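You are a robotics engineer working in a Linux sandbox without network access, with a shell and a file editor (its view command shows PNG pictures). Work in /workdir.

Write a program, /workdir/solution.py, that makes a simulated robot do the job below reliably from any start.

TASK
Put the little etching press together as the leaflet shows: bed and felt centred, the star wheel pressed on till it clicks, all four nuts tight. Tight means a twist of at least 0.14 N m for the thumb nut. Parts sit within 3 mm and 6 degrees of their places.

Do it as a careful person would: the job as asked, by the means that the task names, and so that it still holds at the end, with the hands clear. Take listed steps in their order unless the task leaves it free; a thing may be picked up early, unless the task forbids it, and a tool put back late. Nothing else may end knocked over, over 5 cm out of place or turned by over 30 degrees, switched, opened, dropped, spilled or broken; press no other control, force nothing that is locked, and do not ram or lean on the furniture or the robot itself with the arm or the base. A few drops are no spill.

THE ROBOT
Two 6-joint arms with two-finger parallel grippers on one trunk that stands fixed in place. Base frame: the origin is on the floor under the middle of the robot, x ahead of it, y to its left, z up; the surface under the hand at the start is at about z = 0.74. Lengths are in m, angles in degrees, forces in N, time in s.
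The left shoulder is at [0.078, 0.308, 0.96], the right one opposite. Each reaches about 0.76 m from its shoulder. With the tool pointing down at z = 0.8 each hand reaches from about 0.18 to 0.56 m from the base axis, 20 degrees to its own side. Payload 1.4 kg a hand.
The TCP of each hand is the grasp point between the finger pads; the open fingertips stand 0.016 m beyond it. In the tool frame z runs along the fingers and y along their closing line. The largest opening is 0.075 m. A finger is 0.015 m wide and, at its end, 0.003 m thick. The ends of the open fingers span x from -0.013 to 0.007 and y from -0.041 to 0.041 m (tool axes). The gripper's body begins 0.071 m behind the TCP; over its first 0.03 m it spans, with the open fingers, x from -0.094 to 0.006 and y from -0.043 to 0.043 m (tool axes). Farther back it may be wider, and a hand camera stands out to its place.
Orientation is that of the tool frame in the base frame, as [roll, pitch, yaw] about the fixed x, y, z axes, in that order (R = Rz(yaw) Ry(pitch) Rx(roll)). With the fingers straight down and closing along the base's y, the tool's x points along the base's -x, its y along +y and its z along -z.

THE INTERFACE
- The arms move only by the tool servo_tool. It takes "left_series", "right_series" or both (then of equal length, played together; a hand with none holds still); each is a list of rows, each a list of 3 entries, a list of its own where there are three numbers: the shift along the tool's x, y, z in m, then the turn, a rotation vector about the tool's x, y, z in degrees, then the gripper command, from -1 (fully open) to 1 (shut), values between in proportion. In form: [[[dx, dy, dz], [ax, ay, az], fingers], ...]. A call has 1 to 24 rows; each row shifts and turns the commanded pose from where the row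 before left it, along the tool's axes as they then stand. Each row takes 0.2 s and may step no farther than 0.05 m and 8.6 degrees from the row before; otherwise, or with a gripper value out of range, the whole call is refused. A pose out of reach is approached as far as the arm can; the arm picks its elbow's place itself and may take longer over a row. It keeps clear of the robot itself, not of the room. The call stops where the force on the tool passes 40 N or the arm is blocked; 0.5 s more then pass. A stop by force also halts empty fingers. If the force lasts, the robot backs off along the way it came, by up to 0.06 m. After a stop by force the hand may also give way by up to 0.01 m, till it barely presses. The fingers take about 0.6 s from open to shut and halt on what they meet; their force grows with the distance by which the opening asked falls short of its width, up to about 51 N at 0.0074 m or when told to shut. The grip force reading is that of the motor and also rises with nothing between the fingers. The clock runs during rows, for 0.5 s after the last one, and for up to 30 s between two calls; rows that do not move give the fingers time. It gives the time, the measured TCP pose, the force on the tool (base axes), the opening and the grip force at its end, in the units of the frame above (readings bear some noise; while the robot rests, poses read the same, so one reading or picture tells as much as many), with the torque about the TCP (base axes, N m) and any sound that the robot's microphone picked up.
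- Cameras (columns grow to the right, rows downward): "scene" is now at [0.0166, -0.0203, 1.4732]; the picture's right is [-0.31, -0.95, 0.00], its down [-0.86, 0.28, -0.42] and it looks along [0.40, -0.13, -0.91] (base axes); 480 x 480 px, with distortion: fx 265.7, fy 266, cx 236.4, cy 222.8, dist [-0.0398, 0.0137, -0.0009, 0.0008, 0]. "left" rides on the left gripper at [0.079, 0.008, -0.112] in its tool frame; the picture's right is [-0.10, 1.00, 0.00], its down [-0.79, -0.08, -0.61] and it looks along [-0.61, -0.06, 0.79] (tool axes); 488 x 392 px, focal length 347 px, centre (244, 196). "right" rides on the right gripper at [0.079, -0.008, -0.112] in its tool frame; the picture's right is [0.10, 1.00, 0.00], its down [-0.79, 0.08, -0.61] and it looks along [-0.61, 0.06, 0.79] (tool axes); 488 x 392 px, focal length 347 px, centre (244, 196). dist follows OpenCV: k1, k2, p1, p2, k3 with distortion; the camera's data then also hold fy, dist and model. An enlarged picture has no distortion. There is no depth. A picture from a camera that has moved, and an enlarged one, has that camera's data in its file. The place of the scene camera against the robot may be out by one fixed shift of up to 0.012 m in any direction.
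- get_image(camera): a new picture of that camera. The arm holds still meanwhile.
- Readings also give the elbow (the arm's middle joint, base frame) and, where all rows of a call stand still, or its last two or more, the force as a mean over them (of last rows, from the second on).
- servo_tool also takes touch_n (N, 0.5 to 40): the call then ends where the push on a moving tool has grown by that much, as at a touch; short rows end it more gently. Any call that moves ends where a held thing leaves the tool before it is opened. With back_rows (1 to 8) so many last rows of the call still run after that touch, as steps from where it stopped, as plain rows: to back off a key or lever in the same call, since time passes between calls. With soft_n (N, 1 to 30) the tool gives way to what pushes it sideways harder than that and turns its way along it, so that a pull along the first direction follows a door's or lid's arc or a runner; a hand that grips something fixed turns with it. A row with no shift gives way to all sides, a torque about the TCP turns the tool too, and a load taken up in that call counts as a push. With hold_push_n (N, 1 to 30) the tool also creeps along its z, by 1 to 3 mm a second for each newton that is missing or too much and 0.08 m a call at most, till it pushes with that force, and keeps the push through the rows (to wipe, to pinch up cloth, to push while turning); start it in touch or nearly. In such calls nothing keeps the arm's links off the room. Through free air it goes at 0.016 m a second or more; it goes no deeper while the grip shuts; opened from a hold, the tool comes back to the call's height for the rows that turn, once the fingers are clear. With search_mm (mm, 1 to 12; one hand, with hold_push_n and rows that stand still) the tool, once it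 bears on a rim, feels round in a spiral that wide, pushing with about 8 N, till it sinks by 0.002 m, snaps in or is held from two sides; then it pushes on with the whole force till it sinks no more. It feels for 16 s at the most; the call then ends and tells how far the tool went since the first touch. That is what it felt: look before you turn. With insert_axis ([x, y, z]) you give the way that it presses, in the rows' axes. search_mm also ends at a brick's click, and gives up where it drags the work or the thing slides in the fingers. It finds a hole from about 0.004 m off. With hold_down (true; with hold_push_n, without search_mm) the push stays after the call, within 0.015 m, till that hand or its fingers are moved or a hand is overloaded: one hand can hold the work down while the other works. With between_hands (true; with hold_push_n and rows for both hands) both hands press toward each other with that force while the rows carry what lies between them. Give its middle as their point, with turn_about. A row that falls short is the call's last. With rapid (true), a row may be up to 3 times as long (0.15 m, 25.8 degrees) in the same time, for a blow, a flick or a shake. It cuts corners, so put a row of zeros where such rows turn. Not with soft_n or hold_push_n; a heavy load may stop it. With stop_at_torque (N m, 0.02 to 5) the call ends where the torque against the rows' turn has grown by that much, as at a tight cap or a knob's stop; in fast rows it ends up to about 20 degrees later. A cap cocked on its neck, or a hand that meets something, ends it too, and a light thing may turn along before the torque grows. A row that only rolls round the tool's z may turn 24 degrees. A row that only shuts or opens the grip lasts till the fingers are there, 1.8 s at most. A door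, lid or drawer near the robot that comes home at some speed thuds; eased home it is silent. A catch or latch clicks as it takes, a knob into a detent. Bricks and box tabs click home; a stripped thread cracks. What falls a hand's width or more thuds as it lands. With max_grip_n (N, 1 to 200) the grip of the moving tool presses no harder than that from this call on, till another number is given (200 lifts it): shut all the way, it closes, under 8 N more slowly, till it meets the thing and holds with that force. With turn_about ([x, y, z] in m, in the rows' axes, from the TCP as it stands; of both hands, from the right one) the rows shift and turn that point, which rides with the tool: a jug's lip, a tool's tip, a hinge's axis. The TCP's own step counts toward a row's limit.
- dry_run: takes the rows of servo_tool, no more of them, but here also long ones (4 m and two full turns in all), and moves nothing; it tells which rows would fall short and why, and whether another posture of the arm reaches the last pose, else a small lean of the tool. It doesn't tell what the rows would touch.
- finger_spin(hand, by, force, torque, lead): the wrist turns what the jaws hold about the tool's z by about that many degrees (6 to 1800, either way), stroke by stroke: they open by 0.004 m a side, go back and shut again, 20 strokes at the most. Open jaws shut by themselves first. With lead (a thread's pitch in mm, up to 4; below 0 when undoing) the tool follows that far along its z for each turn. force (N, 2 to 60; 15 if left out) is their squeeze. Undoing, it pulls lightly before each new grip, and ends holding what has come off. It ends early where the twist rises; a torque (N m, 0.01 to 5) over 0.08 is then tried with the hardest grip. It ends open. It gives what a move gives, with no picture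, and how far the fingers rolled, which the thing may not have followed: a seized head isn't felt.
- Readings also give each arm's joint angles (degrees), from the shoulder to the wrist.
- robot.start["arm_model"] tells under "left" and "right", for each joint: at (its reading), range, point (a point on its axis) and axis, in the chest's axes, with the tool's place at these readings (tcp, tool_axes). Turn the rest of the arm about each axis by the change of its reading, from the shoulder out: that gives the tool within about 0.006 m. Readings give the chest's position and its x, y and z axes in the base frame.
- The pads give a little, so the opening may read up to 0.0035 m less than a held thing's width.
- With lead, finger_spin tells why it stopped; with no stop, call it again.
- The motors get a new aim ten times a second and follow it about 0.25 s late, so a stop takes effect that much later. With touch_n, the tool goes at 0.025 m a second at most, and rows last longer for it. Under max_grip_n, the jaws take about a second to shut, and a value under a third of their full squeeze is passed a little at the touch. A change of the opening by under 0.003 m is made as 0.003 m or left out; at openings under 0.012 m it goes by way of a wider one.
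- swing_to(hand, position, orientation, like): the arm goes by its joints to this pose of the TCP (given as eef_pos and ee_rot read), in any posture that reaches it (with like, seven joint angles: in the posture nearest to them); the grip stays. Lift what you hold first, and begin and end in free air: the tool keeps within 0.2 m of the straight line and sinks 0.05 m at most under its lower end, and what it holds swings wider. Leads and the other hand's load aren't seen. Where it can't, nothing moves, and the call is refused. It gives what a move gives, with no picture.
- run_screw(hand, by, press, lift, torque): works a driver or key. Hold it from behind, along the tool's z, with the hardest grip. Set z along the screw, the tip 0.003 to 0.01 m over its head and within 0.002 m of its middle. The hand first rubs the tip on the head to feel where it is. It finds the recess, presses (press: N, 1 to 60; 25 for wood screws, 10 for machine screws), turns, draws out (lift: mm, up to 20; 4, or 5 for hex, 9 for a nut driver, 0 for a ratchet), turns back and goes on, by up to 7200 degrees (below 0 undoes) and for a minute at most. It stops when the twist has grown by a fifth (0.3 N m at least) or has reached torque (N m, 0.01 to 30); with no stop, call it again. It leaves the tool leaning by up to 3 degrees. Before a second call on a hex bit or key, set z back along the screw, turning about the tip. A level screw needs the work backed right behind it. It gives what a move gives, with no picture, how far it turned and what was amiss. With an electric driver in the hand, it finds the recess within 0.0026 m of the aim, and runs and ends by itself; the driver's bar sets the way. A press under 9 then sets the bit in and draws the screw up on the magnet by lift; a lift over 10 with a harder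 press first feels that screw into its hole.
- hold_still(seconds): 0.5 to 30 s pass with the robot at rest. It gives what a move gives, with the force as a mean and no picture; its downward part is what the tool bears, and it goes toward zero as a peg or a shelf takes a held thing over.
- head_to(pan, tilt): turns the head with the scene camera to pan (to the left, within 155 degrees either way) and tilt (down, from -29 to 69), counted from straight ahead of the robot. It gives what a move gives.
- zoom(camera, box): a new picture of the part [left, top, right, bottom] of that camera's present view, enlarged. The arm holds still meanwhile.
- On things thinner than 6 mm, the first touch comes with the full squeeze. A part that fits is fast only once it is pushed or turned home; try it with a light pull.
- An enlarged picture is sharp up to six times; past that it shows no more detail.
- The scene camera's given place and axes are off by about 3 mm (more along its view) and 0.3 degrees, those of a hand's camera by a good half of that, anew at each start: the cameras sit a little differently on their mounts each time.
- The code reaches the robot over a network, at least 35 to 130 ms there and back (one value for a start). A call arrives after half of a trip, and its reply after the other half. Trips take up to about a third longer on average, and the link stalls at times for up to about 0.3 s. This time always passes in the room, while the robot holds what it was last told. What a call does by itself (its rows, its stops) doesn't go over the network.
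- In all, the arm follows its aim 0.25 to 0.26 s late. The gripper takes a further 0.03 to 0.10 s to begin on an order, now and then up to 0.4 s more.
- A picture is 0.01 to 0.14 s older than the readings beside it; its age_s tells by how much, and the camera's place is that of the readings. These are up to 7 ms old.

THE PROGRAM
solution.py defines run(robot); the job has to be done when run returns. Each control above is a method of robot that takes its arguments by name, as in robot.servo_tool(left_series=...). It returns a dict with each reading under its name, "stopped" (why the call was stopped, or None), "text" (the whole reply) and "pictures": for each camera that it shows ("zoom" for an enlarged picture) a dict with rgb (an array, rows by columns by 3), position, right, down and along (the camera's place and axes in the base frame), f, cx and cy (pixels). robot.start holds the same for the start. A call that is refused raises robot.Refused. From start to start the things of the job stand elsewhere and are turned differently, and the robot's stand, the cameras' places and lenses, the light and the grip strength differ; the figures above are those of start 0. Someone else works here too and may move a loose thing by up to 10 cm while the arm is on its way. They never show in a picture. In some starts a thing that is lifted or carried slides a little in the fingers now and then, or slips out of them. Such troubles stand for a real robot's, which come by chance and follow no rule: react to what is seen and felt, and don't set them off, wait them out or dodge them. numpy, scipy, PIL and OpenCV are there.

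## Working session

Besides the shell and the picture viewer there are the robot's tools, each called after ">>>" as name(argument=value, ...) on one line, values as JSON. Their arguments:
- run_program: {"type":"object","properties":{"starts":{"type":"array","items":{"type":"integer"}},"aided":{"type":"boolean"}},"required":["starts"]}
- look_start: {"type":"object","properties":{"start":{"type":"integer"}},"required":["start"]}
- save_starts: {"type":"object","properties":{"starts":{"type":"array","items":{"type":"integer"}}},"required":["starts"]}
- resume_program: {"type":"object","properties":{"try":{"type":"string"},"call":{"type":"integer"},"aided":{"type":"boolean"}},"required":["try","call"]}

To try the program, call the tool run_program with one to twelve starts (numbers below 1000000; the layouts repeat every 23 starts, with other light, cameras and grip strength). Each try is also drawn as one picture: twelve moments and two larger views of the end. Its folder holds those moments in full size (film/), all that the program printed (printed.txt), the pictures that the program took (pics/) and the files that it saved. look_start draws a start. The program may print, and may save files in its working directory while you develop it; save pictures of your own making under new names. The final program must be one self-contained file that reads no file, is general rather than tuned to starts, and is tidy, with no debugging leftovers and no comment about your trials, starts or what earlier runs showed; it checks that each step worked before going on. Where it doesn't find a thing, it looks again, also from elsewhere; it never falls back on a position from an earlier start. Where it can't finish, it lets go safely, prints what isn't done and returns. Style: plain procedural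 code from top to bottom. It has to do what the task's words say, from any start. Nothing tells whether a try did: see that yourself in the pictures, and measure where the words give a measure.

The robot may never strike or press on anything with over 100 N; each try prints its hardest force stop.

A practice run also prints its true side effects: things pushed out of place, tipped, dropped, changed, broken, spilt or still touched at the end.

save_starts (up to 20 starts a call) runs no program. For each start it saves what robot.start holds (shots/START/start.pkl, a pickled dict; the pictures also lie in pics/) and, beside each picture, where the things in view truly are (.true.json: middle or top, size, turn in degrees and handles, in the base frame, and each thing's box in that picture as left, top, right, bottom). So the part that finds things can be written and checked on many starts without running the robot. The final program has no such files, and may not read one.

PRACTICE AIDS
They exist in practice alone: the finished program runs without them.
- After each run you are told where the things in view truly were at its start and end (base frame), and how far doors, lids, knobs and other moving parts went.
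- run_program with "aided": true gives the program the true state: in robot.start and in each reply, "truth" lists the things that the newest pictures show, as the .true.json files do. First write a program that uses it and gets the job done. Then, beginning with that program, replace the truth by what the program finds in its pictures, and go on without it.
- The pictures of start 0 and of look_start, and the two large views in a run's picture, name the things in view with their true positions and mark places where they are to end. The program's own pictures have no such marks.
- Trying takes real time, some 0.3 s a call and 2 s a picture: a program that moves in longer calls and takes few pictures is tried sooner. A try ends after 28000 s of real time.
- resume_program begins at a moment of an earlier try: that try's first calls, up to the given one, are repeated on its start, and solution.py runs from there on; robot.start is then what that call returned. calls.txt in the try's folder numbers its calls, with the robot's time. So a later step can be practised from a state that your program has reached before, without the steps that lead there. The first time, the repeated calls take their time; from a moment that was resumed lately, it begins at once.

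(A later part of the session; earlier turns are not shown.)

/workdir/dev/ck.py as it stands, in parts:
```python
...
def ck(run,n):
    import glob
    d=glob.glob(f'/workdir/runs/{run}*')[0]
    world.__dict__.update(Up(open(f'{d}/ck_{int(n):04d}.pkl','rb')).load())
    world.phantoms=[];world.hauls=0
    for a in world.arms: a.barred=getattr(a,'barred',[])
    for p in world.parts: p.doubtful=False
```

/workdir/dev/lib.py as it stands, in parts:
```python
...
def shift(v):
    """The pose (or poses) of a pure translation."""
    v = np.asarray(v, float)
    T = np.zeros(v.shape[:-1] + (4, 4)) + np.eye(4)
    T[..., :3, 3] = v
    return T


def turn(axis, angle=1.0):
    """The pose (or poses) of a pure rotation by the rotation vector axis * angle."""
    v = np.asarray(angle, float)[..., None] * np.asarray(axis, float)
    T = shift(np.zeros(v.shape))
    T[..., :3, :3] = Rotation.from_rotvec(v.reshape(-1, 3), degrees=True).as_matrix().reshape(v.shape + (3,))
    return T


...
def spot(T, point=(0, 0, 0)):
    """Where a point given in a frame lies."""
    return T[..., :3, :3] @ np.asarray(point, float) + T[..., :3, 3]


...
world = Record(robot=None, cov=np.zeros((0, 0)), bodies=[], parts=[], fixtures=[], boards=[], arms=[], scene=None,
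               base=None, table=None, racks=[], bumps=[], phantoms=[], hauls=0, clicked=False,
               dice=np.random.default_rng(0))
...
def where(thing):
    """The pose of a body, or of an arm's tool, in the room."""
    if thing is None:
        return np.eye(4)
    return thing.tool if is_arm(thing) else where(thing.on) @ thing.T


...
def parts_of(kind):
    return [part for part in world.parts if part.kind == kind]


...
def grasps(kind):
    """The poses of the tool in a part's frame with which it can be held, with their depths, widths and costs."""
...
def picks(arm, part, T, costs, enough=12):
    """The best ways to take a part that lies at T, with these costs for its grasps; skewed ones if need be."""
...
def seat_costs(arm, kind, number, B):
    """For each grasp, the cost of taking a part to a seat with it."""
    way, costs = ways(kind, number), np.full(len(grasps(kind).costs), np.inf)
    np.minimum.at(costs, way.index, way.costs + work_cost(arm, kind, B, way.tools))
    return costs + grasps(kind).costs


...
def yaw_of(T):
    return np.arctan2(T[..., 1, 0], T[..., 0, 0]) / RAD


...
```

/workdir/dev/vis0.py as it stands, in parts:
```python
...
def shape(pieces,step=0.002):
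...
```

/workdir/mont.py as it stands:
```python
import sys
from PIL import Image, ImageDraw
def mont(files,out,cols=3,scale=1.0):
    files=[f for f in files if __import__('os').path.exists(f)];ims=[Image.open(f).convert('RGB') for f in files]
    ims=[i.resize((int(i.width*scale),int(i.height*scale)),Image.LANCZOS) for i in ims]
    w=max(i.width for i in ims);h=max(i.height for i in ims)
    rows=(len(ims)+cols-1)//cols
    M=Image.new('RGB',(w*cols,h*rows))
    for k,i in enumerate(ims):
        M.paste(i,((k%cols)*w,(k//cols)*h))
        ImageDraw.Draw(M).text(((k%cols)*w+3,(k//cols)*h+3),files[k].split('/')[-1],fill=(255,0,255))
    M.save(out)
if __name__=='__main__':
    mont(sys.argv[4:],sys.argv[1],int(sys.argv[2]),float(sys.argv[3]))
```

```bash
cd /workdir && cat src/20_parts.py src/30_arm.py; grep -n "racks\|def ground\|def over_board\|RACKED\|RAISED" src/*.py
```

```text
# ---------------------------------------------------------------- the parts

TABLE = 740.0
BOARD = 9.0
SLEEPER = 8.0
FEET = 4.0
ROD_TOP = 151.0
SIGNS = (1, -1)
ROLLERS = ('guide', 'top', 'drive')
LAYERS = ('bed', 'felt')
RODS = [(28 * sx, 38 * sy) for sx in SIGNS for sy in SIGNS]


def base_pieces():
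    """Origin under the middle of the plate, which stands on feet; the red mark is on the side of -y."""
    pieces = [box(-104.5, 104.5, -50.2, 50.2, 0, 12), box(-30, 30, -52, -50.2, 2.5, 10.5)]
    pieces += [dict(corners=box(-98, 98, -46, 46, -FEET, 0)['corners'])]
    pieces += [rod([x, y, 12], [x, y, ROD_TOP - 0.5], 2.73) for x, y in RODS]
    for x, y in itertools.product((78, -78), (35, -35)):
        pieces.append(box(x - 8.5, x + 8.5, y - 4.9, y + 4.9, 12, 58.5))
        for s in SIGNS:
            prong = [(x + s * 3.5, 58.5), (x + s * 8.5, 58.5), (x + s * 8.5, 68), (x + s * 5.5, 68), (x + s * 3.5, 65)]
            pieces.append(prism(prong, y - 4.9, y + 4.9, axis=1))
    return pieces


def cheek_pieces():
    pieces = [box(-6.5, 6.5, -8, 8, 0, 35)]
    for s in SIGNS:
        column = [(s * 6.5, 0), (s * 39, 0), (s * 39, 112), (s * 8.5, 112), (s * 6.5, 109)]
        pieces += [prism(column, -8, 8, axis=1), ring([s * 28, 0, 112], Z, 3.4), ring([s * 28, 0, 0], Z, 3.4)]
    return pieces


def roller_pieces(*lengths):
    return [rod([0, a, 0], [0, b, 0], radius) for a, b, radius in lengths]


def wheel_pieces():
    """Origin at the mouth of the hub's hole."""
    pieces = [rod([0, 0, 0], [0, 0, 32], 11)]
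    for d in (X, Y, -X, -Y):
        pieces += [rod(10.7 * d + 16 * Z, 41 * d + 16 * Z, 3), ball(46 * d + 16 * Z, 6)]
    return pieces


def block_pieces():
    return [box(-6, 6, -8, 8, -14, 14), box(-10, 10, 8.7, 11.5, -4, 14), box(-10, 10, -11.5, -8.7, -4, 14)]


def bridge_pieces():
    return [box(-39, 39, -8, 8, -5, 5)] + [ring([x, 0, z], Z, 3.4) for x in (28, -28) for z in (5, -5)]


def nut_pieces():
    """A twelve-sided head over a round collar."""
    corners = [(12 * np.cos(a), 12 * np.sin(a)) for a in np.arange(12) * 30 * RAD]
    head = prism(corners, -3, 7)
    head.update(lines=head['lines'][:24], rods=[(-3 * Z, 7 * Z, 11.85)])
    return [head, rod(-7 * Z, -3 * Z, 7), ring([0, 0, 7], Z, 3.1), ring([0, 0, -7], Z, 3.1)]


SHAPES = dict(
    base=make_shape(base_pieces(), 2),
    cheek=make_shape(cheek_pieces(), 1.5),
    guide=make_shape(roller_pieces((-29, 29, 7), (-41, -29, 3), (29, 41, 3))),
    drive=make_shape(roller_pieces((-29, 29, 15), (-58, -29, 6), (29, 47, 6), (-70, -58, 4))),
    wheel=make_shape(wheel_pieces()),
    bed=make_shape([box(-100, 100, -28, 28, -5, 5)], 1.5),
    felt=make_shape([box(-70, 70, -27, 27, -2.5, 2.5)], 1.5),
    top=make_shape(roller_pieces((-29, 29, 15), (-47, -29, 6), (29, 47, 6))),
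    block=make_shape(block_pieces(), 0.7),
    bridge=make_shape(bridge_pieces()),
    nut=make_shape(nut_pieces(), 0.7))

SWEPT_WHEEL = make_shape([rod([0, 0, 0], [0, 0, 32], 11), rod([0, 0, 10], [0, 0, 22], 53)], 20)
PLATE = [box(-105, 105, -52, 52, -3, 70), box(-42, 42, -52, 52, 0, 156)]
FOOTPRINTS = [make_shape(PLATE, 50), make_shape(PLATE + [box(-22, 22, -82, -52, 1, 105), box(-53, 53, -90, -52, 12, 95)], 50)]

# The places of the parts in the frame of the base.
SEATS = dict(
    cheek=[shift([0, y, 12]) for y in (38, -38)],
    guide=[shift([x, 0, 62]) for x in (78, -78)],
    drive=[shift([0, 0, 54])],
    wheel=[shift([0, -57, 54]) @ turn(X, 90)],
    bed=[shift([0, 0, 74])],
    felt=[shift([0, 0, 81.5])],
    top=[shift([0, 0, 99])],
    block=[shift([0, y, 119]) for y in (38, -38)],
    bridge=[shift([0, y, 138]) for y in (38, -38)],
    nut=[shift([x, y, 150]) for x, y in RODS])

# Height of a finger along the tool's z, its extent in x there and its thickness.
FINGER = [(16, -5, 7, 3), (6, -14, 7.4, 5.5), (-12, -27, 8, 10.5), (-30, -42, 9, 17), (-44, -60, 9.5, 22),
          (-55, -94, 10, 30), (-68, -94, 10, 30)]
# The corners of the gripper that come nearest to the ground as it leans.
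BULGES = [(-94, 48, -55), (19, 50, -68), (107, 26, -115)]
WIDEST = 75.0
PINCH = np.array([-2, 0, 8.])


@functools.cache
def gripper_shape(opening, with_camera=True):
    """The gripper in the tool's frame, for an opening in whole mm."""
    pieces = [box(-94, 19, -50, 50, -88, -68), box(-88, -68, -15, 15, -109, -88),
              rod([-44, 0, -88], [-44, 0, -200], 31)]
    if with_camera:
        pieces += [box(-13, 80, -14, 14, -128, -108), box(72, 107, -26, 26, -141, -115)]
    for s in SIGNS:
        inner = s * opening / 2
        slices = [[(x0, inner, z), (x1, inner, z), (x1, inner + s * t, z), (x0, inner + s * t, z)]
                  for z, x0, x1, t in FINGER]
        pieces += [loft(a, b) for a, b in zip(slices, slices[1:])]
    return make_shape(pieces, 20)


# ---------------------------------------------------------------- the arms' geometry

SHOULDER = np.array([60, 300, 960.])
UPPER_ARM, FOREARM, WRIST, HAND = 264, np.array([-60, 0, 245.]), 74, np.array([44, 0, 166.2])
STRAIGHT = np.arctan2(-FOREARM[0], FOREARM[2]) / RAD
LOWEST = np.array([-100, -88, STRAIGHT, -88, -88, -118])
HIGHEST = np.array([100, 118, 170, 88, 88, 118])
JOINT_AXES = np.array([Z, Y, Y, Y, X, Z])

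# The torque (N m) of each joint's motor for each degree by which the joint trails its aim.
STIFFNESS = np.array([4.5, 5, 5, 0.18, 0.18, 0.18])


def links(arm, u):
    """The frames of the six joints and of the tool for joint angles u."""
    offsets = [SHOULDER * [1, arm.side, 1], 20 * X, UPPER_ARM * Z, FOREARM, WRIST * Z, 0 * Z]
    T, frames = np.eye(4), []
    for j, offset in enumerate(offsets):
        T = T @ shift(offset) @ turn(JOINT_AXES[j], u[..., j])
        frames.append(T)
    return frames + [T @ shift(HAND)]


def forward(arm, u):
    return links(arm, u)[-1]


def solve(arm, T):
    """The joint angles for tool poses; the elbow's angle falls below STRAIGHT where the pose is too far."""
    w = spot(T, -HAND) - SHOULDER * [1, arm.side, 1]
    heading = np.arctan2(w[..., 1], w[..., 0]) / RAD
    M = turn(Z, -heading) @ T
    pitch = np.arctan2(M[..., 0, 2], M[..., 2, 2])
    out = np.hypot(w[..., 0], w[..., 1]) - 20 - WRIST * np.sin(pitch)
    up = w[..., 2] - WRIST * np.cos(pitch)
    forearm = norm(FOREARM)
    cosine = (out ** 2 + up ** 2 - UPPER_ARM ** 2 - forearm ** 2) / (2 * UPPER_ARM * forearm)
    bend = np.arccos(np.clip(cosine, -1, 1))
    shoulder = (np.arctan2(out, up) - np.arctan2(forearm * np.sin(bend), UPPER_ARM + forearm * np.cos(bend))) / RAD
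    elbow = STRAIGHT + bend / RAD - 100 * np.maximum(cosine - 1, 0)
    return np.stack([heading, shoulder, elbow, (pitch / RAD - shoulder - elbow + 180) % 360 - 180,
                     np.arcsin(np.clip(-M[..., 1, 2], -1, 1)) / RAD, np.arctan2(M[..., 1, 0], M[..., 1, 1]) / RAD], -1)


def gravity_load(arm, u):
    """Roughly the torque (N m) that the arm's own weight puts on each joint."""
    frames = links(arm, u)
    at = [spot(T) for T in frames]
    weights = [(1, 12, (at[1] + at[2]) / 2), (2, 9, (at[2] + at[3]) / 2), (3, 4.5, spot(frames[3], [-40, 0, 52])),
               (4, 4, at[4]), (5, 6.5, spot(frames[6], [-44, 0, -90]))]
    torques = [sum((np.cross(centre - at[j], -weight * Z) * (frames[j][..., :3, :3] @ JOINT_AXES[j])).sum(-1)
                   for link, weight, centre in weights if link >= j) for j in range(6)]
    return np.stack(torques, -1) / 1000


LIMBS = [(1, make_shape([rod([0, 0, -60], [0, 0, UPPER_ARM + 30], 48)], 50)),
         (2, make_shape([rod([-50, 0, -20], FOREARM + 30 * Z, 48)], 50)),
         (3, make_shape([rod([-25, 0, -30], [-25, 0, WRIST + 25], 52)], 50))]


def limbs(arm, u):
    """The shapes of the upper arm, forearm and wrist, with their poses."""
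    frames = links(arm, u)
    return [(shape, frames[j]) for j, shape in LIMBS]
src/40_filter.py:6:               base=None, table=None, racks=[], bumps=[], phantoms=[], hauls=0, clicked=False,
src/55_find.py:19:RAISED = ('bed', 'felt', 'bridge')
src/55_find.py:20:RACKED = RAISED + ('drive', 'top')
src/55_find.py:79:def ground(points):
src/55_find.py:87:def over_board(T):
src/55_find.py:102:def grounded(shape, T):
src/55_find.py:213:            raised_by = SLEEPER / 2 * (part.kind in RAISED and over_board(T))
src/55_find.py:232:    raised_by = SLEEPER / 2 * (part.kind in RAISED and over_board(T))
src/65_survey.py:42:    world.racks = [(part.shape, where(part)) for part in world.parts if part.found and part.kind in RACKED]
src/70_grasp.py:104:def ground_cost(tools, widths):
src/72_stance.py:113:    things += shunned + world.racks
src/75_skills.py:146:    racked = part.kind in RACKED and spot(where(part))[2] > spot(rest)[2] + 5 and over_board(rest)
src/75_skills.py:229:    far = part.kind in RAISED and take_costs(part, where(part)[None])[0] > 4
src/75_skills.py:254:    handy = part.kind in RAISED and (set_aside(part, shunned, B, 45) or draw_nearer(part, shoving))
```

```bash
cd /workdir && ls runs/040_start37/ | grep -E "^v_0(3[3-9]|4)" | head -60; ls runs/040_start62/ | grep -E "^v_0(3[89]|4)" | head -60
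```

```text
v_0333_right_wheel.jpg
v_0334_scene_wheel.jpg
v_0338_right_wheel.jpg
v_0339_scene_wheel.jpg
v_0343_right_bed.jpg
v_0346_right_bed.jpg
v_0360_right_bed.jpg
v_0362_right_bed.jpg
v_0373_right_top.jpg
v_0376_right_top.jpg
v_0381_right_top.jpg
v_0383_right_top.jpg
v_0389_right_top.jpg
v_0392_right_nut.jpg
v_0395_right_nut.jpg
v_0401_right_nut.jpg
v_0403_right_nut.jpg
v_0409_right_nut.jpg
v_0412_right_nut.jpg
v_0415_right_nut.jpg
v_0420_right_nut.jpg
v_0422_right_nut.jpg
v_0427_right_nut.jpg
v_0430_right_nut.jpg
v_0433_right_nut.jpg
v_0439_right_nut.jpg
v_0441_right_nut.jpg
v_0447_right_nut.jpg
v_0450_right_nut.jpg
v_0453_right_nut.jpg
v_0459_right_nut.jpg
v_0461_right_nut.jpg
v_0467_right_nut.jpg
v_0470_right_nut.jpg
v_0473_right_nut.jpg
v_0479_right_nut.jpg
v_0481_right_nut.jpg
v_0487_right_nut.jpg
v_0490_right_nut.jpg
v_0493_right_nut.jpg
v_0498_right_nut.jpg
v_0380_right_wheel.jpg
v_0381_scene_wheel.jpg
v_0385_right_wheel.jpg
v_0386_scene_wheel.jpg
v_0389_right_bed.jpg
v_0392_right_bed.jpg
v_0405_right_bed.jpg
v_0408_right_bed.jpg
v_0421_right_top.jpg
v_0424_right_top.jpg
v_0429_right_top.jpg
v_0431_right_top.jpg
v_0437_right_top.jpg
v_0440_right_bed.jpg
v_0443_right_bed.jpg
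v_0456_right_felt.jpg
v_0459_right_felt.jpg
v_0467_right_bed.jpg
v_0470_right_bed.jpg
```

```bash
cd /workdir && python3 mont.py pics/m.png 3 1.0 runs/040_start37/v_0343_right_bed.jpg runs/040_start37/v_0360_right_bed.jpg runs/040_start37/v_0373_right_top.jpg runs/040_start62/v_0389_right_bed.jpg runs/040_start62/v_0456_right_felt.jpg runs/040_start62/v_0470_right_bed.jpg; ls runs/040_start37/pics | head -20; sed -n 1,110p src/55_find.py
```

```text
000_left.json
000_left.png
000_right.json
000_right.png
000_scene.json
000_scene.png
005_zoom.json
005_zoom.png
006_zoom.json
006_zoom.png
007_zoom.json
007_zoom.png
008_zoom.json
008_zoom.png
009_zoom.json
009_zoom.png
010_zoom.json
010_zoom.png
011_zoom.json
011_zoom.png


# ---------------------------------------------------------------- finding things

# Colours as the logarithms of red over green and of blue over green, with the table's colour as the anchor.
TINTS = dict(green=[(-0.14, -0.14), (-0.14, -0.25)], wood=[(0.15, -0.25), (0.22, -0.33)],
             blue=[(-0.25, 0.3), (-0.15, 0.2)], red=[(1.1, -0.15), (0.85, -0.1)], brown=[(0.47, -0.22)],
             brass=[(0.26, -0.62), (0.4, -0.9), (0.05, -0.55)], grey=[(0, 0.03), (0.03, -0.04)])
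TINT_NAMES = list(TINTS) + ['white', 'black']
LOOKS = dict(base='blue', cheek='blue brass', bed='brown', bridge='red', felt='white', guide='white grey',
             drive='grey white', top='black grey', wheel='black grey white red', block='brass', nut='brass')

# The ways that a part may lie: its tilt about x, after a spin about z.
RESTS = dict(base=[(0, 0)], cheek=[(0, 0), (90, 0), (90, 90), (180, 0)], bed=[(0, 0), (90, 0)], felt=[(0, 0)],
             wheel=[(0, 0)], drive=[(0, 0)], top=[(0, 0), (90, 0)], guide=[(0, 0)], bridge=[(0, 0), (90, 0)],
             block=[(0, 0), (180, 0), (90, 0), (90, 90)], nut=[(0, 0), (180, 0), (90, 15)])

# Parts that are laid out on sleepers, and all those that leave sleepers or chocks behind.
RAISED = ('bed', 'felt', 'bridge')
RACKED = RAISED + ('drive', 'top')


def rests(kind):
    return [turn(X, tilt) @ turn(Z, spin) for tilt, spin in RESTS[kind]]


@functools.cache
def any_way(kind):
    """Turns of a part that bring each of its sides up, but for its symmetries, in steps of about 20 degrees."""
    kept = []
    for tilt, spin in itertools.product(range(0, 181, 20), range(0, 360, 10)):
        T = turn(X, tilt) @ turn(Z, spin)
        ups = symmetries(kind)[:, :3, :3] @ T[2, :3]
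        if all(angle_between(ups, A[2, :3]).min() > 17 for A in kept):
            kept.append(T)
    return kept


def tints(view):
    """The name (as an index) of each pixel's colour."""
    light = np.log(view.smooth + 4)
    colour = np.stack([light[..., 0] - light[..., 1], light[..., 2] - light[..., 1], light.mean(2)], -1)
    greenish = (colour[..., 0] < -0.07) & (colour[..., 1] < -0.04)
    if greenish.mean() > 0.03:
        colour -= np.median(colour[greenish], axis=0) - [-0.14, -0.14, 0]
    else:
        colour[..., 2] -= np.median(colour[..., 2])
    index = np.argmin([np.min([(colour[..., 0] - a) ** 2 + (colour[..., 1] - b) ** 2 for a, b in samples], axis=0)
                       for samples in TINTS.values()], axis=0)
    name = TINT_NAMES.index
    index[(index == name('grey')) & (colour[..., 2] > 0.2)] = name('white')
    index[(index == name('grey')) & (colour[..., 2] < -0.5)] = name('black')
    index[(index == name('wood')) & (view.smooth[..., 1] > 228)] = name('brass')
    return index


def tinted(view, names):
    if not hasattr(view, 'tints'):
        view.tints = tints(view)
    return np.isin(view.tints, [TINT_NAMES.index(name) for name in names.split()]).astype(np.uint8)


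def on_plane(view, uv, height):
    """The points at a height that pixels show."""
    C = where(view.camera)
    rays = np.c_[(np.atleast_2d(uv) - view.centre) / view.f, np.ones(len(np.atleast_2d(uv)))] @ C[:3, :3].T
    return spot(C) + rays * (height - C[2, 3]) / np.minimum(rays[:, 2:], -0.05)


def floors():
    """The level tops that things may lie on, the lowest first: half their sizes, their poses and their heights."""
    tops = [(board.shape.high[:2], where(board), TABLE + BOARD) for board in world.boards]
    if world.base.found:
        tops.append((np.array([104.5, 50.2]), where(world.base), TABLE + FEET + 12))
    return tops + [(part.shape.high[:2], where(part), spot(where(part))[2] + part.shape.high[2])
                   for part in world.parts if part.seated and part.kind in LAYERS]


def ground(points):
    """The height of the table, board or press under each point."""
    heights = np.full(points.shape[:-1], TABLE)
    for half, T, height in floors():
        heights[(np.abs(apply(inverse(T), points)[..., :2]) < half).all(-1) & (points[..., 2] > height - 20)] = height
    return heights


def over_board(T):
    """Whether a pose lies over a board, where there may be sleepers or chocks under a part."""
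    return any((np.abs(spot(inverse(where(board)) @ T)[:2]) < board.shape.high[:2] + 25).all() for board in world.boards)


def floor_seen(view, uv):
    """The height of the floor that something small at a pixel lies on."""
    return max([TABLE] + [height for _, _, height in floors() if ground(on_plane(view, uv, height + 7))[0] >= height])


def inside_table(points):
    """How far points are inside the table's rim."""
    return -(points[..., :2] @ world.table[:, :2].T + world.table[:, 2]).max(-1)


def grounded(shape, T):
    """The pose T let down (or lifted) until the shape touches the table or a board."""
    points = apply(T, shape.probes)
    return shift(-(points[..., 2] - ground(points)).min(-1)[..., None] * Z) @ T


def silhouette(solids, T, view, low=(0, 0), size=None, scale=1.0):
    """The mask of convex solids at T in a view, or in a scaled cut of it."""
    mask = np.zeros((view.size if size is None else size)[::-1], np.uint8)
```

View /workdir/pics/m.png

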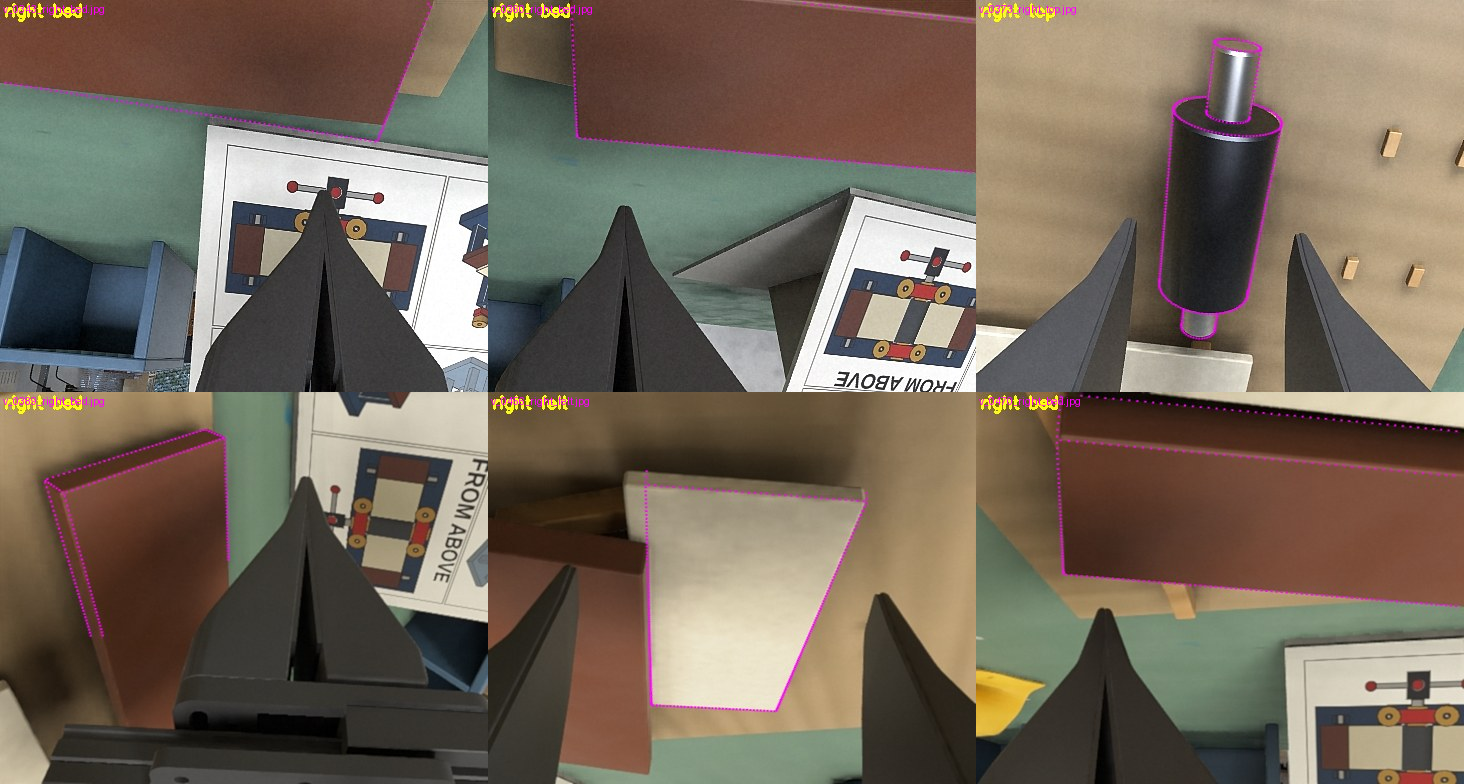

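```bash
cd /workdir && cat dev/ck.py; cat dev/t6.py; ls runs/040_start36/ | grep -E "felt|bed|top" | head -30; ls runs/040_start36/film; grep -n "def leeway" -A16 src/60_motion.py
```

```text
from off import *
def ck(run,n):
    import glob
    d=glob.glob(f'/workdir/runs/{run}*')[0]
    world.__dict__.update(Up(open(f'{d}/ck_{int(n):04d}.pkl','rb')).load())
    world.phantoms=[];world.hauls=0
    for a in world.arms: a.barred=getattr(a,'barred',[])
    for p in world.parts: p.doubtful=False
from ck import *
ck('038_start39',445)
for p in world.parts:
    if not p.seated: print(p.kind,p.found,P6(where(p)))
bed,felt=parts_of('bed')[0],parts_of('felt')[0];bed.found=True
print(world.arms[1].error[0], [ (f.shape.low,f.shape.high) for f in world.fixtures])
for part in (bed,felt):
    print(part.kind,'take',take_costs(part,where(part)[None]))
    for h in sorted(hooks(part,False),key=lambda h:h.cost)[:6]: print('  ',h.arm.name,round(h.cost,1),'lean',angle_between(h.tools[0,:3,2],-Z).round(),'end',h.tools[0,:3,3].round(),'turn',yaw_of(h.swing).round(),leeway(h.arm,where(part)@h.tools).min().round(1))
v_0363_right_bed.jpg
v_0366_right_bed.jpg
v_0374_right_bed.jpg
v_0377_right_bed.jpg
v_0379_right_bed.jpg
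v_0380_scene_bed.jpg
v_0382_right_bed.jpg
v_0383_scene_bed.jpg
v_0387_right_bed.jpg
v_0388_scene_bed.jpg
v_0390_right_bed.jpg
v_0391_scene_bed.jpg
v_0393_right_bed.jpg
v_0394_scene_bed.jpg
v_0396_right_bed.jpg
v_0397_scene_bed.jpg
v_0399_right_bed.jpg
v_0400_scene_bed.jpg
v_0404_right_bed.jpg
v_0405_scene_bed.jpg
v_0409_right_felt.jpg
v_0412_right_felt.jpg
v_0417_right_felt.jpg
v_0421_right_felt.jpg
v_0423_right_felt.jpg
v_0424_scene_felt.jpg
v_0426_right_felt.jpg
v_0427_scene_felt.jpg
v_0431_right_felt.jpg
v_0432_scene_felt.jpg
00_0s.png
01_103s.png
02_170s.png
03_271s.png
04_424s.png
05_662s.png
06_914s.png
07_1190s.png
08_1464s.png
09_1805s.png
10_2226s.png
11_2628s.png
62:def leeway(arm, tools):
63-    """How many degrees the joints keep from their ends, or how many mm the arm from the trunk, at these poses."""
64-    u = solve(arm, tools)
65-    low, high = np.minimum(u, u - arm.error[0]), np.maximum(u, u - arm.error[0])
66-    ends = np.minimum(np.minimum(low - LOWEST, HIGHEST - high).min(-1), (low[..., 2] - STRAIGHT - 10) / 2)
67-    return np.minimum(ends, trunk_room(arm, tools, u))
68-
69-
70-def room_along(arm, joints, most=25, with_load=True):
71-    """The clearance of the gripper, of what it holds and of the wrist at each of the joint angles."""
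72-    tools, second = forward(arm, joints), shapes_of(other(arm))
73-    things = obstacles(arm) + ([] if other(arm).load else second)
74-    room = clearance(gripper_shape(round(max(arm.opening, opening_of(arm.fingers)))), tools, things, most)
75-    if arm.load and with_load:
76-        room = np.minimum(room, clearance(arm.load.shape, tools @ arm.load.T, things, most))
77-    for shape, poses in limbs(arm, joints)[1:]:
78-        room = np.minimum(room, clearance(shape, poses, second, most))
```

```bash
cd /workdir && python3 mont.py pics/m.png 3 1.0 runs/040_start36/v_0363_right_bed.jpg runs/040_start36/v_0409_right_felt.jpg runs/040_start36/v_0412_right_felt.jpg runs/040_start36/v_0417_right_felt.jpg runs/040_start36/v_0366_right_bed.jpg; python3 - <<'E'
import cv2
a=cv2.imread('/workdir/runs/040_start36/film/11_2628s.png');print(a.shape)
cv2.imwrite('/workdir/pics/e.png',cv2.resize(a,None,fx=2.2,fy=2.2,interpolation=cv2.INTER_CUBIC))
E
ls runs/040_start36/pics | tail -12; cat > dev/t8.py <<'E'
from ck import *
ck('040_start37',339)
bed,felt=parts_of('bed')[0],parts_of('felt')[0]
arm=world.arms[1]
print([ (spot(b.T).round(),b.shape.high,yaw_of(b.T)) for b in world.boards]); print([(f.shape.low,f.shape.high,spot(f.T)) for f in world.fixtures])
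keep=list(world.parts)
for part,z in((bed,762),(felt,759.5)):
    world.parts[:]=[p for p in keep if p is part or p.kind=='base' or p.seated]
    print(part.kind)
    for yaw in (90,75,60,45,30,0):
        row=[]
        for x in range(500,661,20):
            T=shift([x,-310,z])@turn(Z,yaw);part.T=T
            f=picks(arm,part,T,grasps(part.kind).costs,3)
            g=picks(arm,part,T,seat_costs(arm,part.kind,0,where(world.base)),3)
            row.append(f'{x}:'+(f'{f[0].cost:.0f}' if f else '-')+'/'+(f'{g[0].cost:.0f}' if g else '-'))
        print(yaw,' '.join(row),flush=True)
E
cd dev; time python3 t8.py
```

```text
(400, 640, 3)
949_zoom.json
949_zoom.png
956_zoom.json
956_zoom.png
964_zoom.json
964_zoom.png
969_zoom.json
969_zoom.png
975_zoom.json
975_zoom.png
984_zoom.json
984_zoom.png
[(array([ 539., -311.,  740.]), array([155., 120.,   9.]), np.float64(2.1479420994723424)), (array([537., 217., 740.]), array([150., 120.,   9.]), np.float64(0.27308742093958616))]
[(array([ 722.79, -358.45,  740.  ]), array([1067.86,  184.47, 1020.  ]), array([0., 0., 0.])), (array([965.94, 500.68, 740.  ]), array([1105.98,  584.73,  766.48]), array([0., 0., 0.])), (array([ 649.48, -726.24,  740.  ]), array([ 882.7 , -511.35,  876.94]), array([0., 0., 0.])), (array([620.48, 436.44, 740.  ]), array([855.3 , 639.86, 877.29]), array([0., 0., 0.]))]
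bed
90 500:1/8 520:1/8 540:1/8 560:1/10 580:5/18 600:-/- 620:-/- 640:-/- 660:-/-
75 500:1/8 520:1/8 540:1/8 560:1/8 580:2/8 600:5/15 620:11/- 640:-/- 660:-/-
60 500:1/8 520:1/8 540:1/8 560:1/8 580:2/8 600:3/8 620:3/8 640:4/8 660:7/12
45 500:1/8 520:1/8 540:1/8 560:1/8 580:2/8 600:3/8 620:3/8 640:4/8 660:4/8
30 500:1/8 520:1/8 540:1/8 560:1/8 580:2/8 600:2/8 620:3/8 640:3/8 660:4/8
0 500:1/8 520:1/8 540:1/8 560:1/8 580:2/8 600:2/8 620:3/8 640:3/8 660:4/8
felt
90 500:1/13 520:1/13 540:1/13 560:2/15 580:6/22 600:-/- 620:-/- 640:-/- 660:-/-
75 500:1/13 520:1/13 540:1/13 560:1/13 580:2/13 600:6/18 620:-/- 640:-/- 660:-/-
60 500:1/13 520:1/13 540:2/13 560:2/13 580:4/13 600:4/13 620:4/13 640:6/13 660:11/16
45 500:1/13 520:1/13 540:2/13 560:2/13 580:4/13 600:4/13 620:5/13 640:7/13 660:8/13
30 500:1/13 520:1/13 540:2/13 560:2/13 580:4/13 600:4/13 620:5/13 640:6/13 660:7/13
0 500:1/13 520:2/13 540:2/13 560:2/13 580:4/13 600:4/13 620:4/13 640:5/13 660:6/13
real	0m6.286s
user	0m8.653s
sys	0m0.304s
```

View /workdir/pics/m.png

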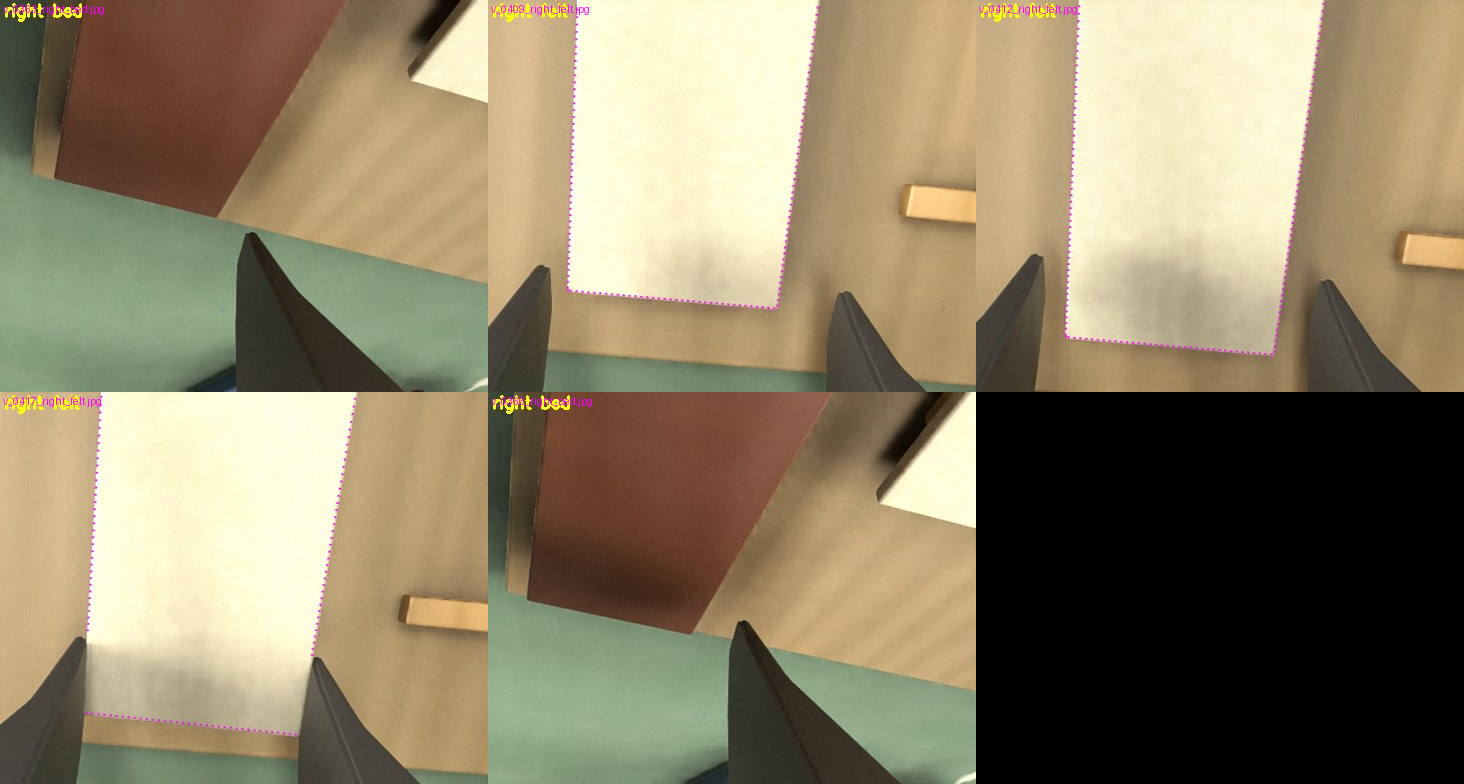

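```bash
cd /workdir && awk -F'[[ ]' '$2>=253 && $2<=316' runs/040_start65/printed.txt | cut -c1-150 | grep -vE "see (scene|right|left) (cheek|base) True" ; ls runs/040_start65 | grep -E "^v_0(2[6-9]|30)"
```

```text
[253 t453]    see scene drive True 0.59 n27 s0.8 [-0.3  0.1 -0.1 -0.  -0.1  0. ] 
[253 t453] measure True drive miss [  0.4   0.6 -30.3   0.2   0.   -0.6] in hand [ -11.    1.   13.  121. -122.  -11.] 
[253 t453] lower True drop 30.0 miss [  0.4   0.6 -30.3   0.2   0.   -0.6] cpu4
[256 t458]    slide right miss [-2.4 -4.5 -1.  -1.   0.8 -0.1] F [ 2.2  3.3 -1.7]
[257 t460]    slide right miss [ 2.4  2.6  1.5  0.2 -0.2 -0. ] F [ 0.4  0.4 -2. ]
[258 t460]    see right drive True 0.74 n60 s2.6 [-3.2 -0.6  1.5  0.1  0.4  3.2] 
[259 t460]    see scene drive False 0.60 n20 s0.9 [-1.2 -0.2  2.4  0.   0.2 -0.1] 
[259 t460] measure True drive miss [-1.1  2.3 -0.1  0.6  0.  -3.3] in hand  
[259 t460] release 0 [('drive', array([-1.1,  2.3, -0.1,  0.6,  0. , -3.3]))] 
[259 t460] checkpoint drive
[264 t474]    see right wheel True 0.78 n456 s3.1 [-2.5  2.2 -5.7 -0.4  1.   0.2] 
[265 t476]    slide right miss [-1.7 -3.4 -0.4 -1.1  0.4 -0.2] F [-1.7  1.4  0.1]
[266 t478] arrive [-3.3 -8.8  4.5 -1.7  0.5 -0.2] 
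[267 t478]    see right wheel True 0.77 n464 s1.3 [ 0.7 -0.1 -0.1 -0.1 -0.  -0.1] 
[268 t480] arrive [ 0.   0.3 -0.  -0.2  0.1  0.1] 
[269 t482]    slide right miss [ 0.7  0.   0.2 -0.2 -0.3 -0.1] F [0.2 1.2 1.3]
[270 t483] grip wheel right True cost 24.2 open 20.3 hold [ -9.  -9.  36. -47. 113.  27.] lean 60 
[271 t485]    slide right miss [ 1.3 -0.4  2.5 -0.  -0.3 -0. ] F [ 0.3 -0.2 -1.6]
[272 t485]    see right wheel True 0.72 n394 s1.0 [ 0.2  0.7 -0.4 -0.6 -1.  -0.4] 
[275 t496]    see right cheek False 0.00 n0  
[275 t496]    see right drive True 0.63 n87 s1.4 [ 1.3  1.4  1.2  0.   0.3 -2.8] 
[275 t496]    see right wheel True 0.73 n352 s1.4 [ 0.1 -0.1 -0.9 -0.1 -0.1 -0.1] 
[275 t496] measure True wheel miss [-9.  33.4 -0.2 -0.1  0.  -2.7] in hand [  25.   -0.   29.   46. -113.  -28.] 
[276 t499] arrive [ 1.1 -1.   0.8 -0.5 -0.7 -0.1] 
[277 t499]    see right cheek False 0.00 n0  
[277 t499]    see right drive True 0.65 n99 s1.5 [ 2.   0.3 -1.4 -0.1 -0.1 -3.9] 
[277 t499]    see right wheel True 0.75 n348 s1.0 [ 0.  -0.1 -0.7 -0.1  0.  -0. ] 
[278 t499]    see scene drive True 0.76 n119 s1.3 [ 3.3  2.  -3.7  0.   0.3 -3.1] 
[278 t499]    see scene wheel True 0.79 n127 s2.4 [ 4.9  1.2 -6.8 -0.   0.2 -0.5] 
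[278 t499] measure True wheel miss [ 0.7 25.5  5.   0.7  0.  -0.5] in hand [  25.    0.   29.   46. -113.  -28.] 
[279 t502] arrive [ 0.2 -0.8 -3.7 -0.2  0.4 -0. ] 
[280 t502]    see right cheek False 0.00 n0  
[280 t502]    see right drive False 0.39 n101 s1.8 [ 0.2 -0.5  0.3  0.   0.2  0. ] 
[280 t502]    see right wheel True 0.76 n351 s0.9 [ 0.  -0.1 -0.8 -0.   0.1  0. ] 
[281 t502]    see scene drive True 0.77 n107 s1.1 [ 3.2  2.  -3.3 -0.   0.2 -3.3] 
[281 t502]    see scene wheel True 0.70 n115 s0.9 [  5.4   2.7 -11.2   0.1   0.   -0.1] 
[281 t502] measure True wheel miss [ 1.4 16.4 -3.1 -0.4  0.   0.2] in hand [  25.    0.   29.   46. -113.  -28.] 
[282 t505] arrive [-0.2  0.2 -0.1  0.2  0.   0.1] 
[282 t505] line_up miss [-0.2 16.2 -0.1 -0.1  0.   0.1] 
[283 t508]    slide right miss [ 6.6 -2.3  0.3 -0.4 -1.1  0.1] F [-6.1  5.6  2. ]
[284 t509] enter False side 0 miss [ 1.1  8.8  0.1  1.2  0.  -0.2] 
[285 t509]    see right cheek False 0.00 n0  
[285 t509]    see right drive False 0.37 n101 s1.1 [ 0.2  0.2  0.4  0.   0.1 -0.1] 
[285 t509]    see right wheel True 0.77 n352 s0.9 [-0.1 -0.2 -0.3 -0.2 -0.2 -0.2] 
[286 t509]    see scene drive True 0.77 n88 s1.3 [ 5.6  1.5 -2.8 -0.   0.1 -3.7] 
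[286 t509]    see scene wheel True 0.76 n41 s2.7 [-4.4 -1.   8.  -0.4 -0.2  0.2] 
[286 t509] measure True wheel miss [ 1.2 15.   1.4  1.1  0.  -0.5] in hand [  25.    0.   29.   46. -112.  -28.] 
[286 t509] lower False drop 0.0 miss [ 1.2 15.   1.4  1.1  0.  -0.5] 
[287 t511]    slide right miss [-6.8 -0.8 -4.  -0.3  1.1 -0.3] F [-1.8 -5.5  0.3]
[289 t513]    see right cheek False 0.00 n0  
[289 t513]    see right drive True 0.71 n92 s2.1 [ 5.1 -0.1 -2.  -0.1 -0.  -4.1] 
[289 t513]    see right wheel True 0.74 n351 s0.9 [ 0.1  0.  -0.5  0.1  0.  -0.1] 
[289 t513] measure True wheel miss [-2.2 28.8  2.3 -0.2  0.  -1. ] in hand [  25.    0.   29.   46. -112.  -28.] 
[291 t519]    see left drive True 0.76 n143 s1.3 [ 4.2 -0.3 -0.5 -0.1  0.1 -3.9] 
[291 t519]    see left wheel False 0.38 n282 s1.9 [ 0.3 -0.5  2.5  0.1 -0.2 -0.3] 
[291 t519] measure False wheel miss [-4.3 31.8  1.7 -0.3  0.  -1. ] in hand [  25.    0.   29.   46. -112.  -28.] 
[293 t527] arrive [ 0.3  0.  -0.1 -0.1  0.2  0.1] 
[294 t527]    see right base False 0.42 n433 s7.2 [-4.5  3.4 -2.4 -0.2  0.2  1.7] 
[294 t527]    see right cheek False 0.70 n151 s10.9 [-8.3 -4.1 -0.2  0.   0.2  2.6] 
[294 t527]    see right cheek False 0.00 n0  
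[294 t527]    see right drive True 0.72 n104 s2.8 [-2.4 -1.9  0.2  0.   0.   0.1] 
[294 t527]    see right wheel True 0.74 n352 s0.9 [ 0.1  0.  -0.4  0.1  0.  -0.1] 
[295 t527]    see scene drive True 0.80 n82 s1.3 [ 5.   1.1 -2.1 -0.   0.1 -3.5] 
[295 t527]    see scene wheel True 0.78 n33 s2.6 [ 1.9 -0.9 -2.2  0.2  0.  -0.2] 
[295 t527] measure True wheel miss [ 4.7 22.3 -0.7 -0.1  0.   0.7] in hand [  25.    0.   29.   46. -112.  -28.] 
[296 t530] arrive [-0.6  0.3 -0.1  0.   0.  -0.1] 
[297 t530]    see right cheek False 0.00 n0  
[297 t530]    see right drive False 0.43 n98 s1.7 [-0.7 -0.4  0.6 -0.  -0.1 -0.2] 
[297 t530]    see right wheel True 0.73 n352 s1.1 [ 0.   0.  -0.5  0.   0.1 -0.1] 
[298 t530]    see scene drive True 0.81 n57 s1.1 [ 2.   0.2  2.4 -0.1 -0.  -3.4] 
[298 t530]    see scene wheel False 0.83 n24 s1.2 [ 4.7  2.5 -9.1  0.   0.1 -0.1] 
[298 t530] measure True wheel miss [ 1.3 15.7  1.   0.1  0.  -0.1] in hand [  25.    0.   30.   46. -112.  -28.] 
[299 t534] arrive [ 0.2 -0.6 -0.4 -0.2  0.1 -0.2] 
[300 t536] arrive [-0.1 -0.4 -0.6 -0.1  0.   0.2] 
[300 t536] line_up miss [ 1.6 16.5 -0.7 -0.   0.   0.2] 
[301 t539]    slide right miss [ 8.5 -4.9  1.9 -0.8 -2.1 -0.8] F [-6.5  4.7  0.6]
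[302 t540] enter False side 0 miss [ 4.2 12.3  3.4  2.3  0.  -1. ] 
[303 t540]    see right cheek False 0.00 n0  
[303 t540]    see right drive False 0.40 n102 s1.3 [-0.1 -0.3 -0.2 -0.  -0.  -0.1] 
[303 t540]    see right wheel True 0.77 n331 s2.7 [-0.2 -0.2  0.2 -0.5 -1.  -0.7] 
[304 t540]    see scene drive True 0.80 n51 s1.2 [ 4.8  1.1 -2.1 -0.1  0.  -3.4] 
[304 t540]    see scene wheel False 0.81 n18 s0.9 [ 1.1  0.9 -2.3 -0.1 -0.  -0. ] 
[304 t540] measure True wheel miss [ 4.5 14.8  4.4  1.5  0.  -0.6] in hand [  25.    0.   29.   46. -111.  -28.] 
[305 t558]   TEXT servo_tool the right tool went since the first touch: [0.003, -0.0011, -0.0054]
[305 t558] push_in None (8,) F [-9.26  4.44 -1.66] T [ 0.07  0.14 -0.02] miss [ 5.1  8.6 12.4  6.6  0.  -2.9] 
[306 t560]    slide right miss [ 5.7 -6.5  7.7 -1.6 -3.  -1. ] F [-11.8   2.1  -1.3]
[308 t561]    see right cheek False 0.00 n0  
[308 t561]    see right drive False 0.45 n105 s3.4 [ 1.2 -0.7 -2.4  0.   0.  -0. ] 
[308 t561] follow_load wheel [ 27.   0.  21.  39. -94. -33.] 
[308 t561]    see right wheel True 0.76 n398 s0.0 [ 0.  0. -0.  0. -0.  0.] 
[309 t561]    see scene drive True 0.82 n28 s1.1 [ 5.   0.8 -2.9 -0.1  0.  -3.1] 
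[309 t561]    see scene wheel False 0.00 n0  
[309 t561] measure True wheel miss [  5.6  12.6   6.5 -15.6   0.    4.3] in hand [ 27.   0.  21.  39. -94. -33.] 
[310 t580]   TEXT servo_tool the right tool went since the first touch: [0.0046, -0.0046, -0.0086]
[310 t580] push_in None (8,) F [-9.78  5.16 -3.51] T [ 0.01  0.08 -0.02] miss [  3.    6.9  11.1 -17.2   0.    5.1] 
[311 t582]    slide right miss [ 9.4 -5.3 -5.8 -0.9 -0.3 -0.6] F [-8.7  6.3 -8. ]
[312 t582]    see right base False 0.53 n34 s4.5 [ 1.5 -4.1  0.5 -0.2 -0.4 -0.1] 
[312 t582]    see right cheek False 0.00 n0  
[312 t582]    see right drive False 0.55 n44 s3.1 [ 0.2 -0.8 -0.1  0.  -0.   0.5] 
[312 t582] follow_load wheel [ 27.   0.  12.  33. -78. -37.] 
[312 t582]    see right wheel True 0.76 n411 s0.0 [-0.  0. -0.  0. -0. -0.] 
[313 t582]    see scene base False 0.00 n0  
[313 t582]    see scene cheek False 0.00 n0  
[313 t582]    see scene drive False 0.00 n0  
[313 t582]    see scene wheel False 0.00 n0  
[313 t582] measure True wheel miss [  6.1  11.  -12.2 -15.6   0.    7.1] in hand [ 27.   0.  12.  33. -78. -37.] 
[313 t582] lower False drop 0.0 miss [  6.1  11.  -12.2 -15.6   0.    7.1] cpu6
[314 t586]    slide right miss [-19.4   5.7 -13.3   0.8   4.8   2.4] F [-4.3  5.4 -4.6]
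[315 t588]   STOP servo_tool stopped in row 7 (right hand): the held thing left the tool
[315 t588]   TEXT servo_tool heard: thud
[315 t588] TROUBLE the wheel slipped out of the right hand ['insert', 'travel', 'servo', 'lose_load']
[315 t588] checkpoint trouble?
v_0264_right_wheel.jpg
v_0267_right_wheel.jpg
v_0272_right_wheel.jpg
v_0275_right_wheel.jpg
v_0277_right_wheel.jpg
v_0278_scene_wheel.jpg
v_0280_right_wheel.jpg
v_0281_scene_wheel.jpg
v_0285_right_wheel.jpg
v_0286_scene_wheel.jpg
v_0289_right_wheel.jpg
v_0291_left_wheel.jpg
v_0294_right_wheel.jpg
v_0295_scene_wheel.jpg
v_0297_right_wheel.jpg
v_0298_scene_wheel.jpg
v_0303_right_wheel.jpg
v_0304_scene_wheel.jpg
v_0308_right_wheel.jpg
v_0309_scene_wheel.jpg
```

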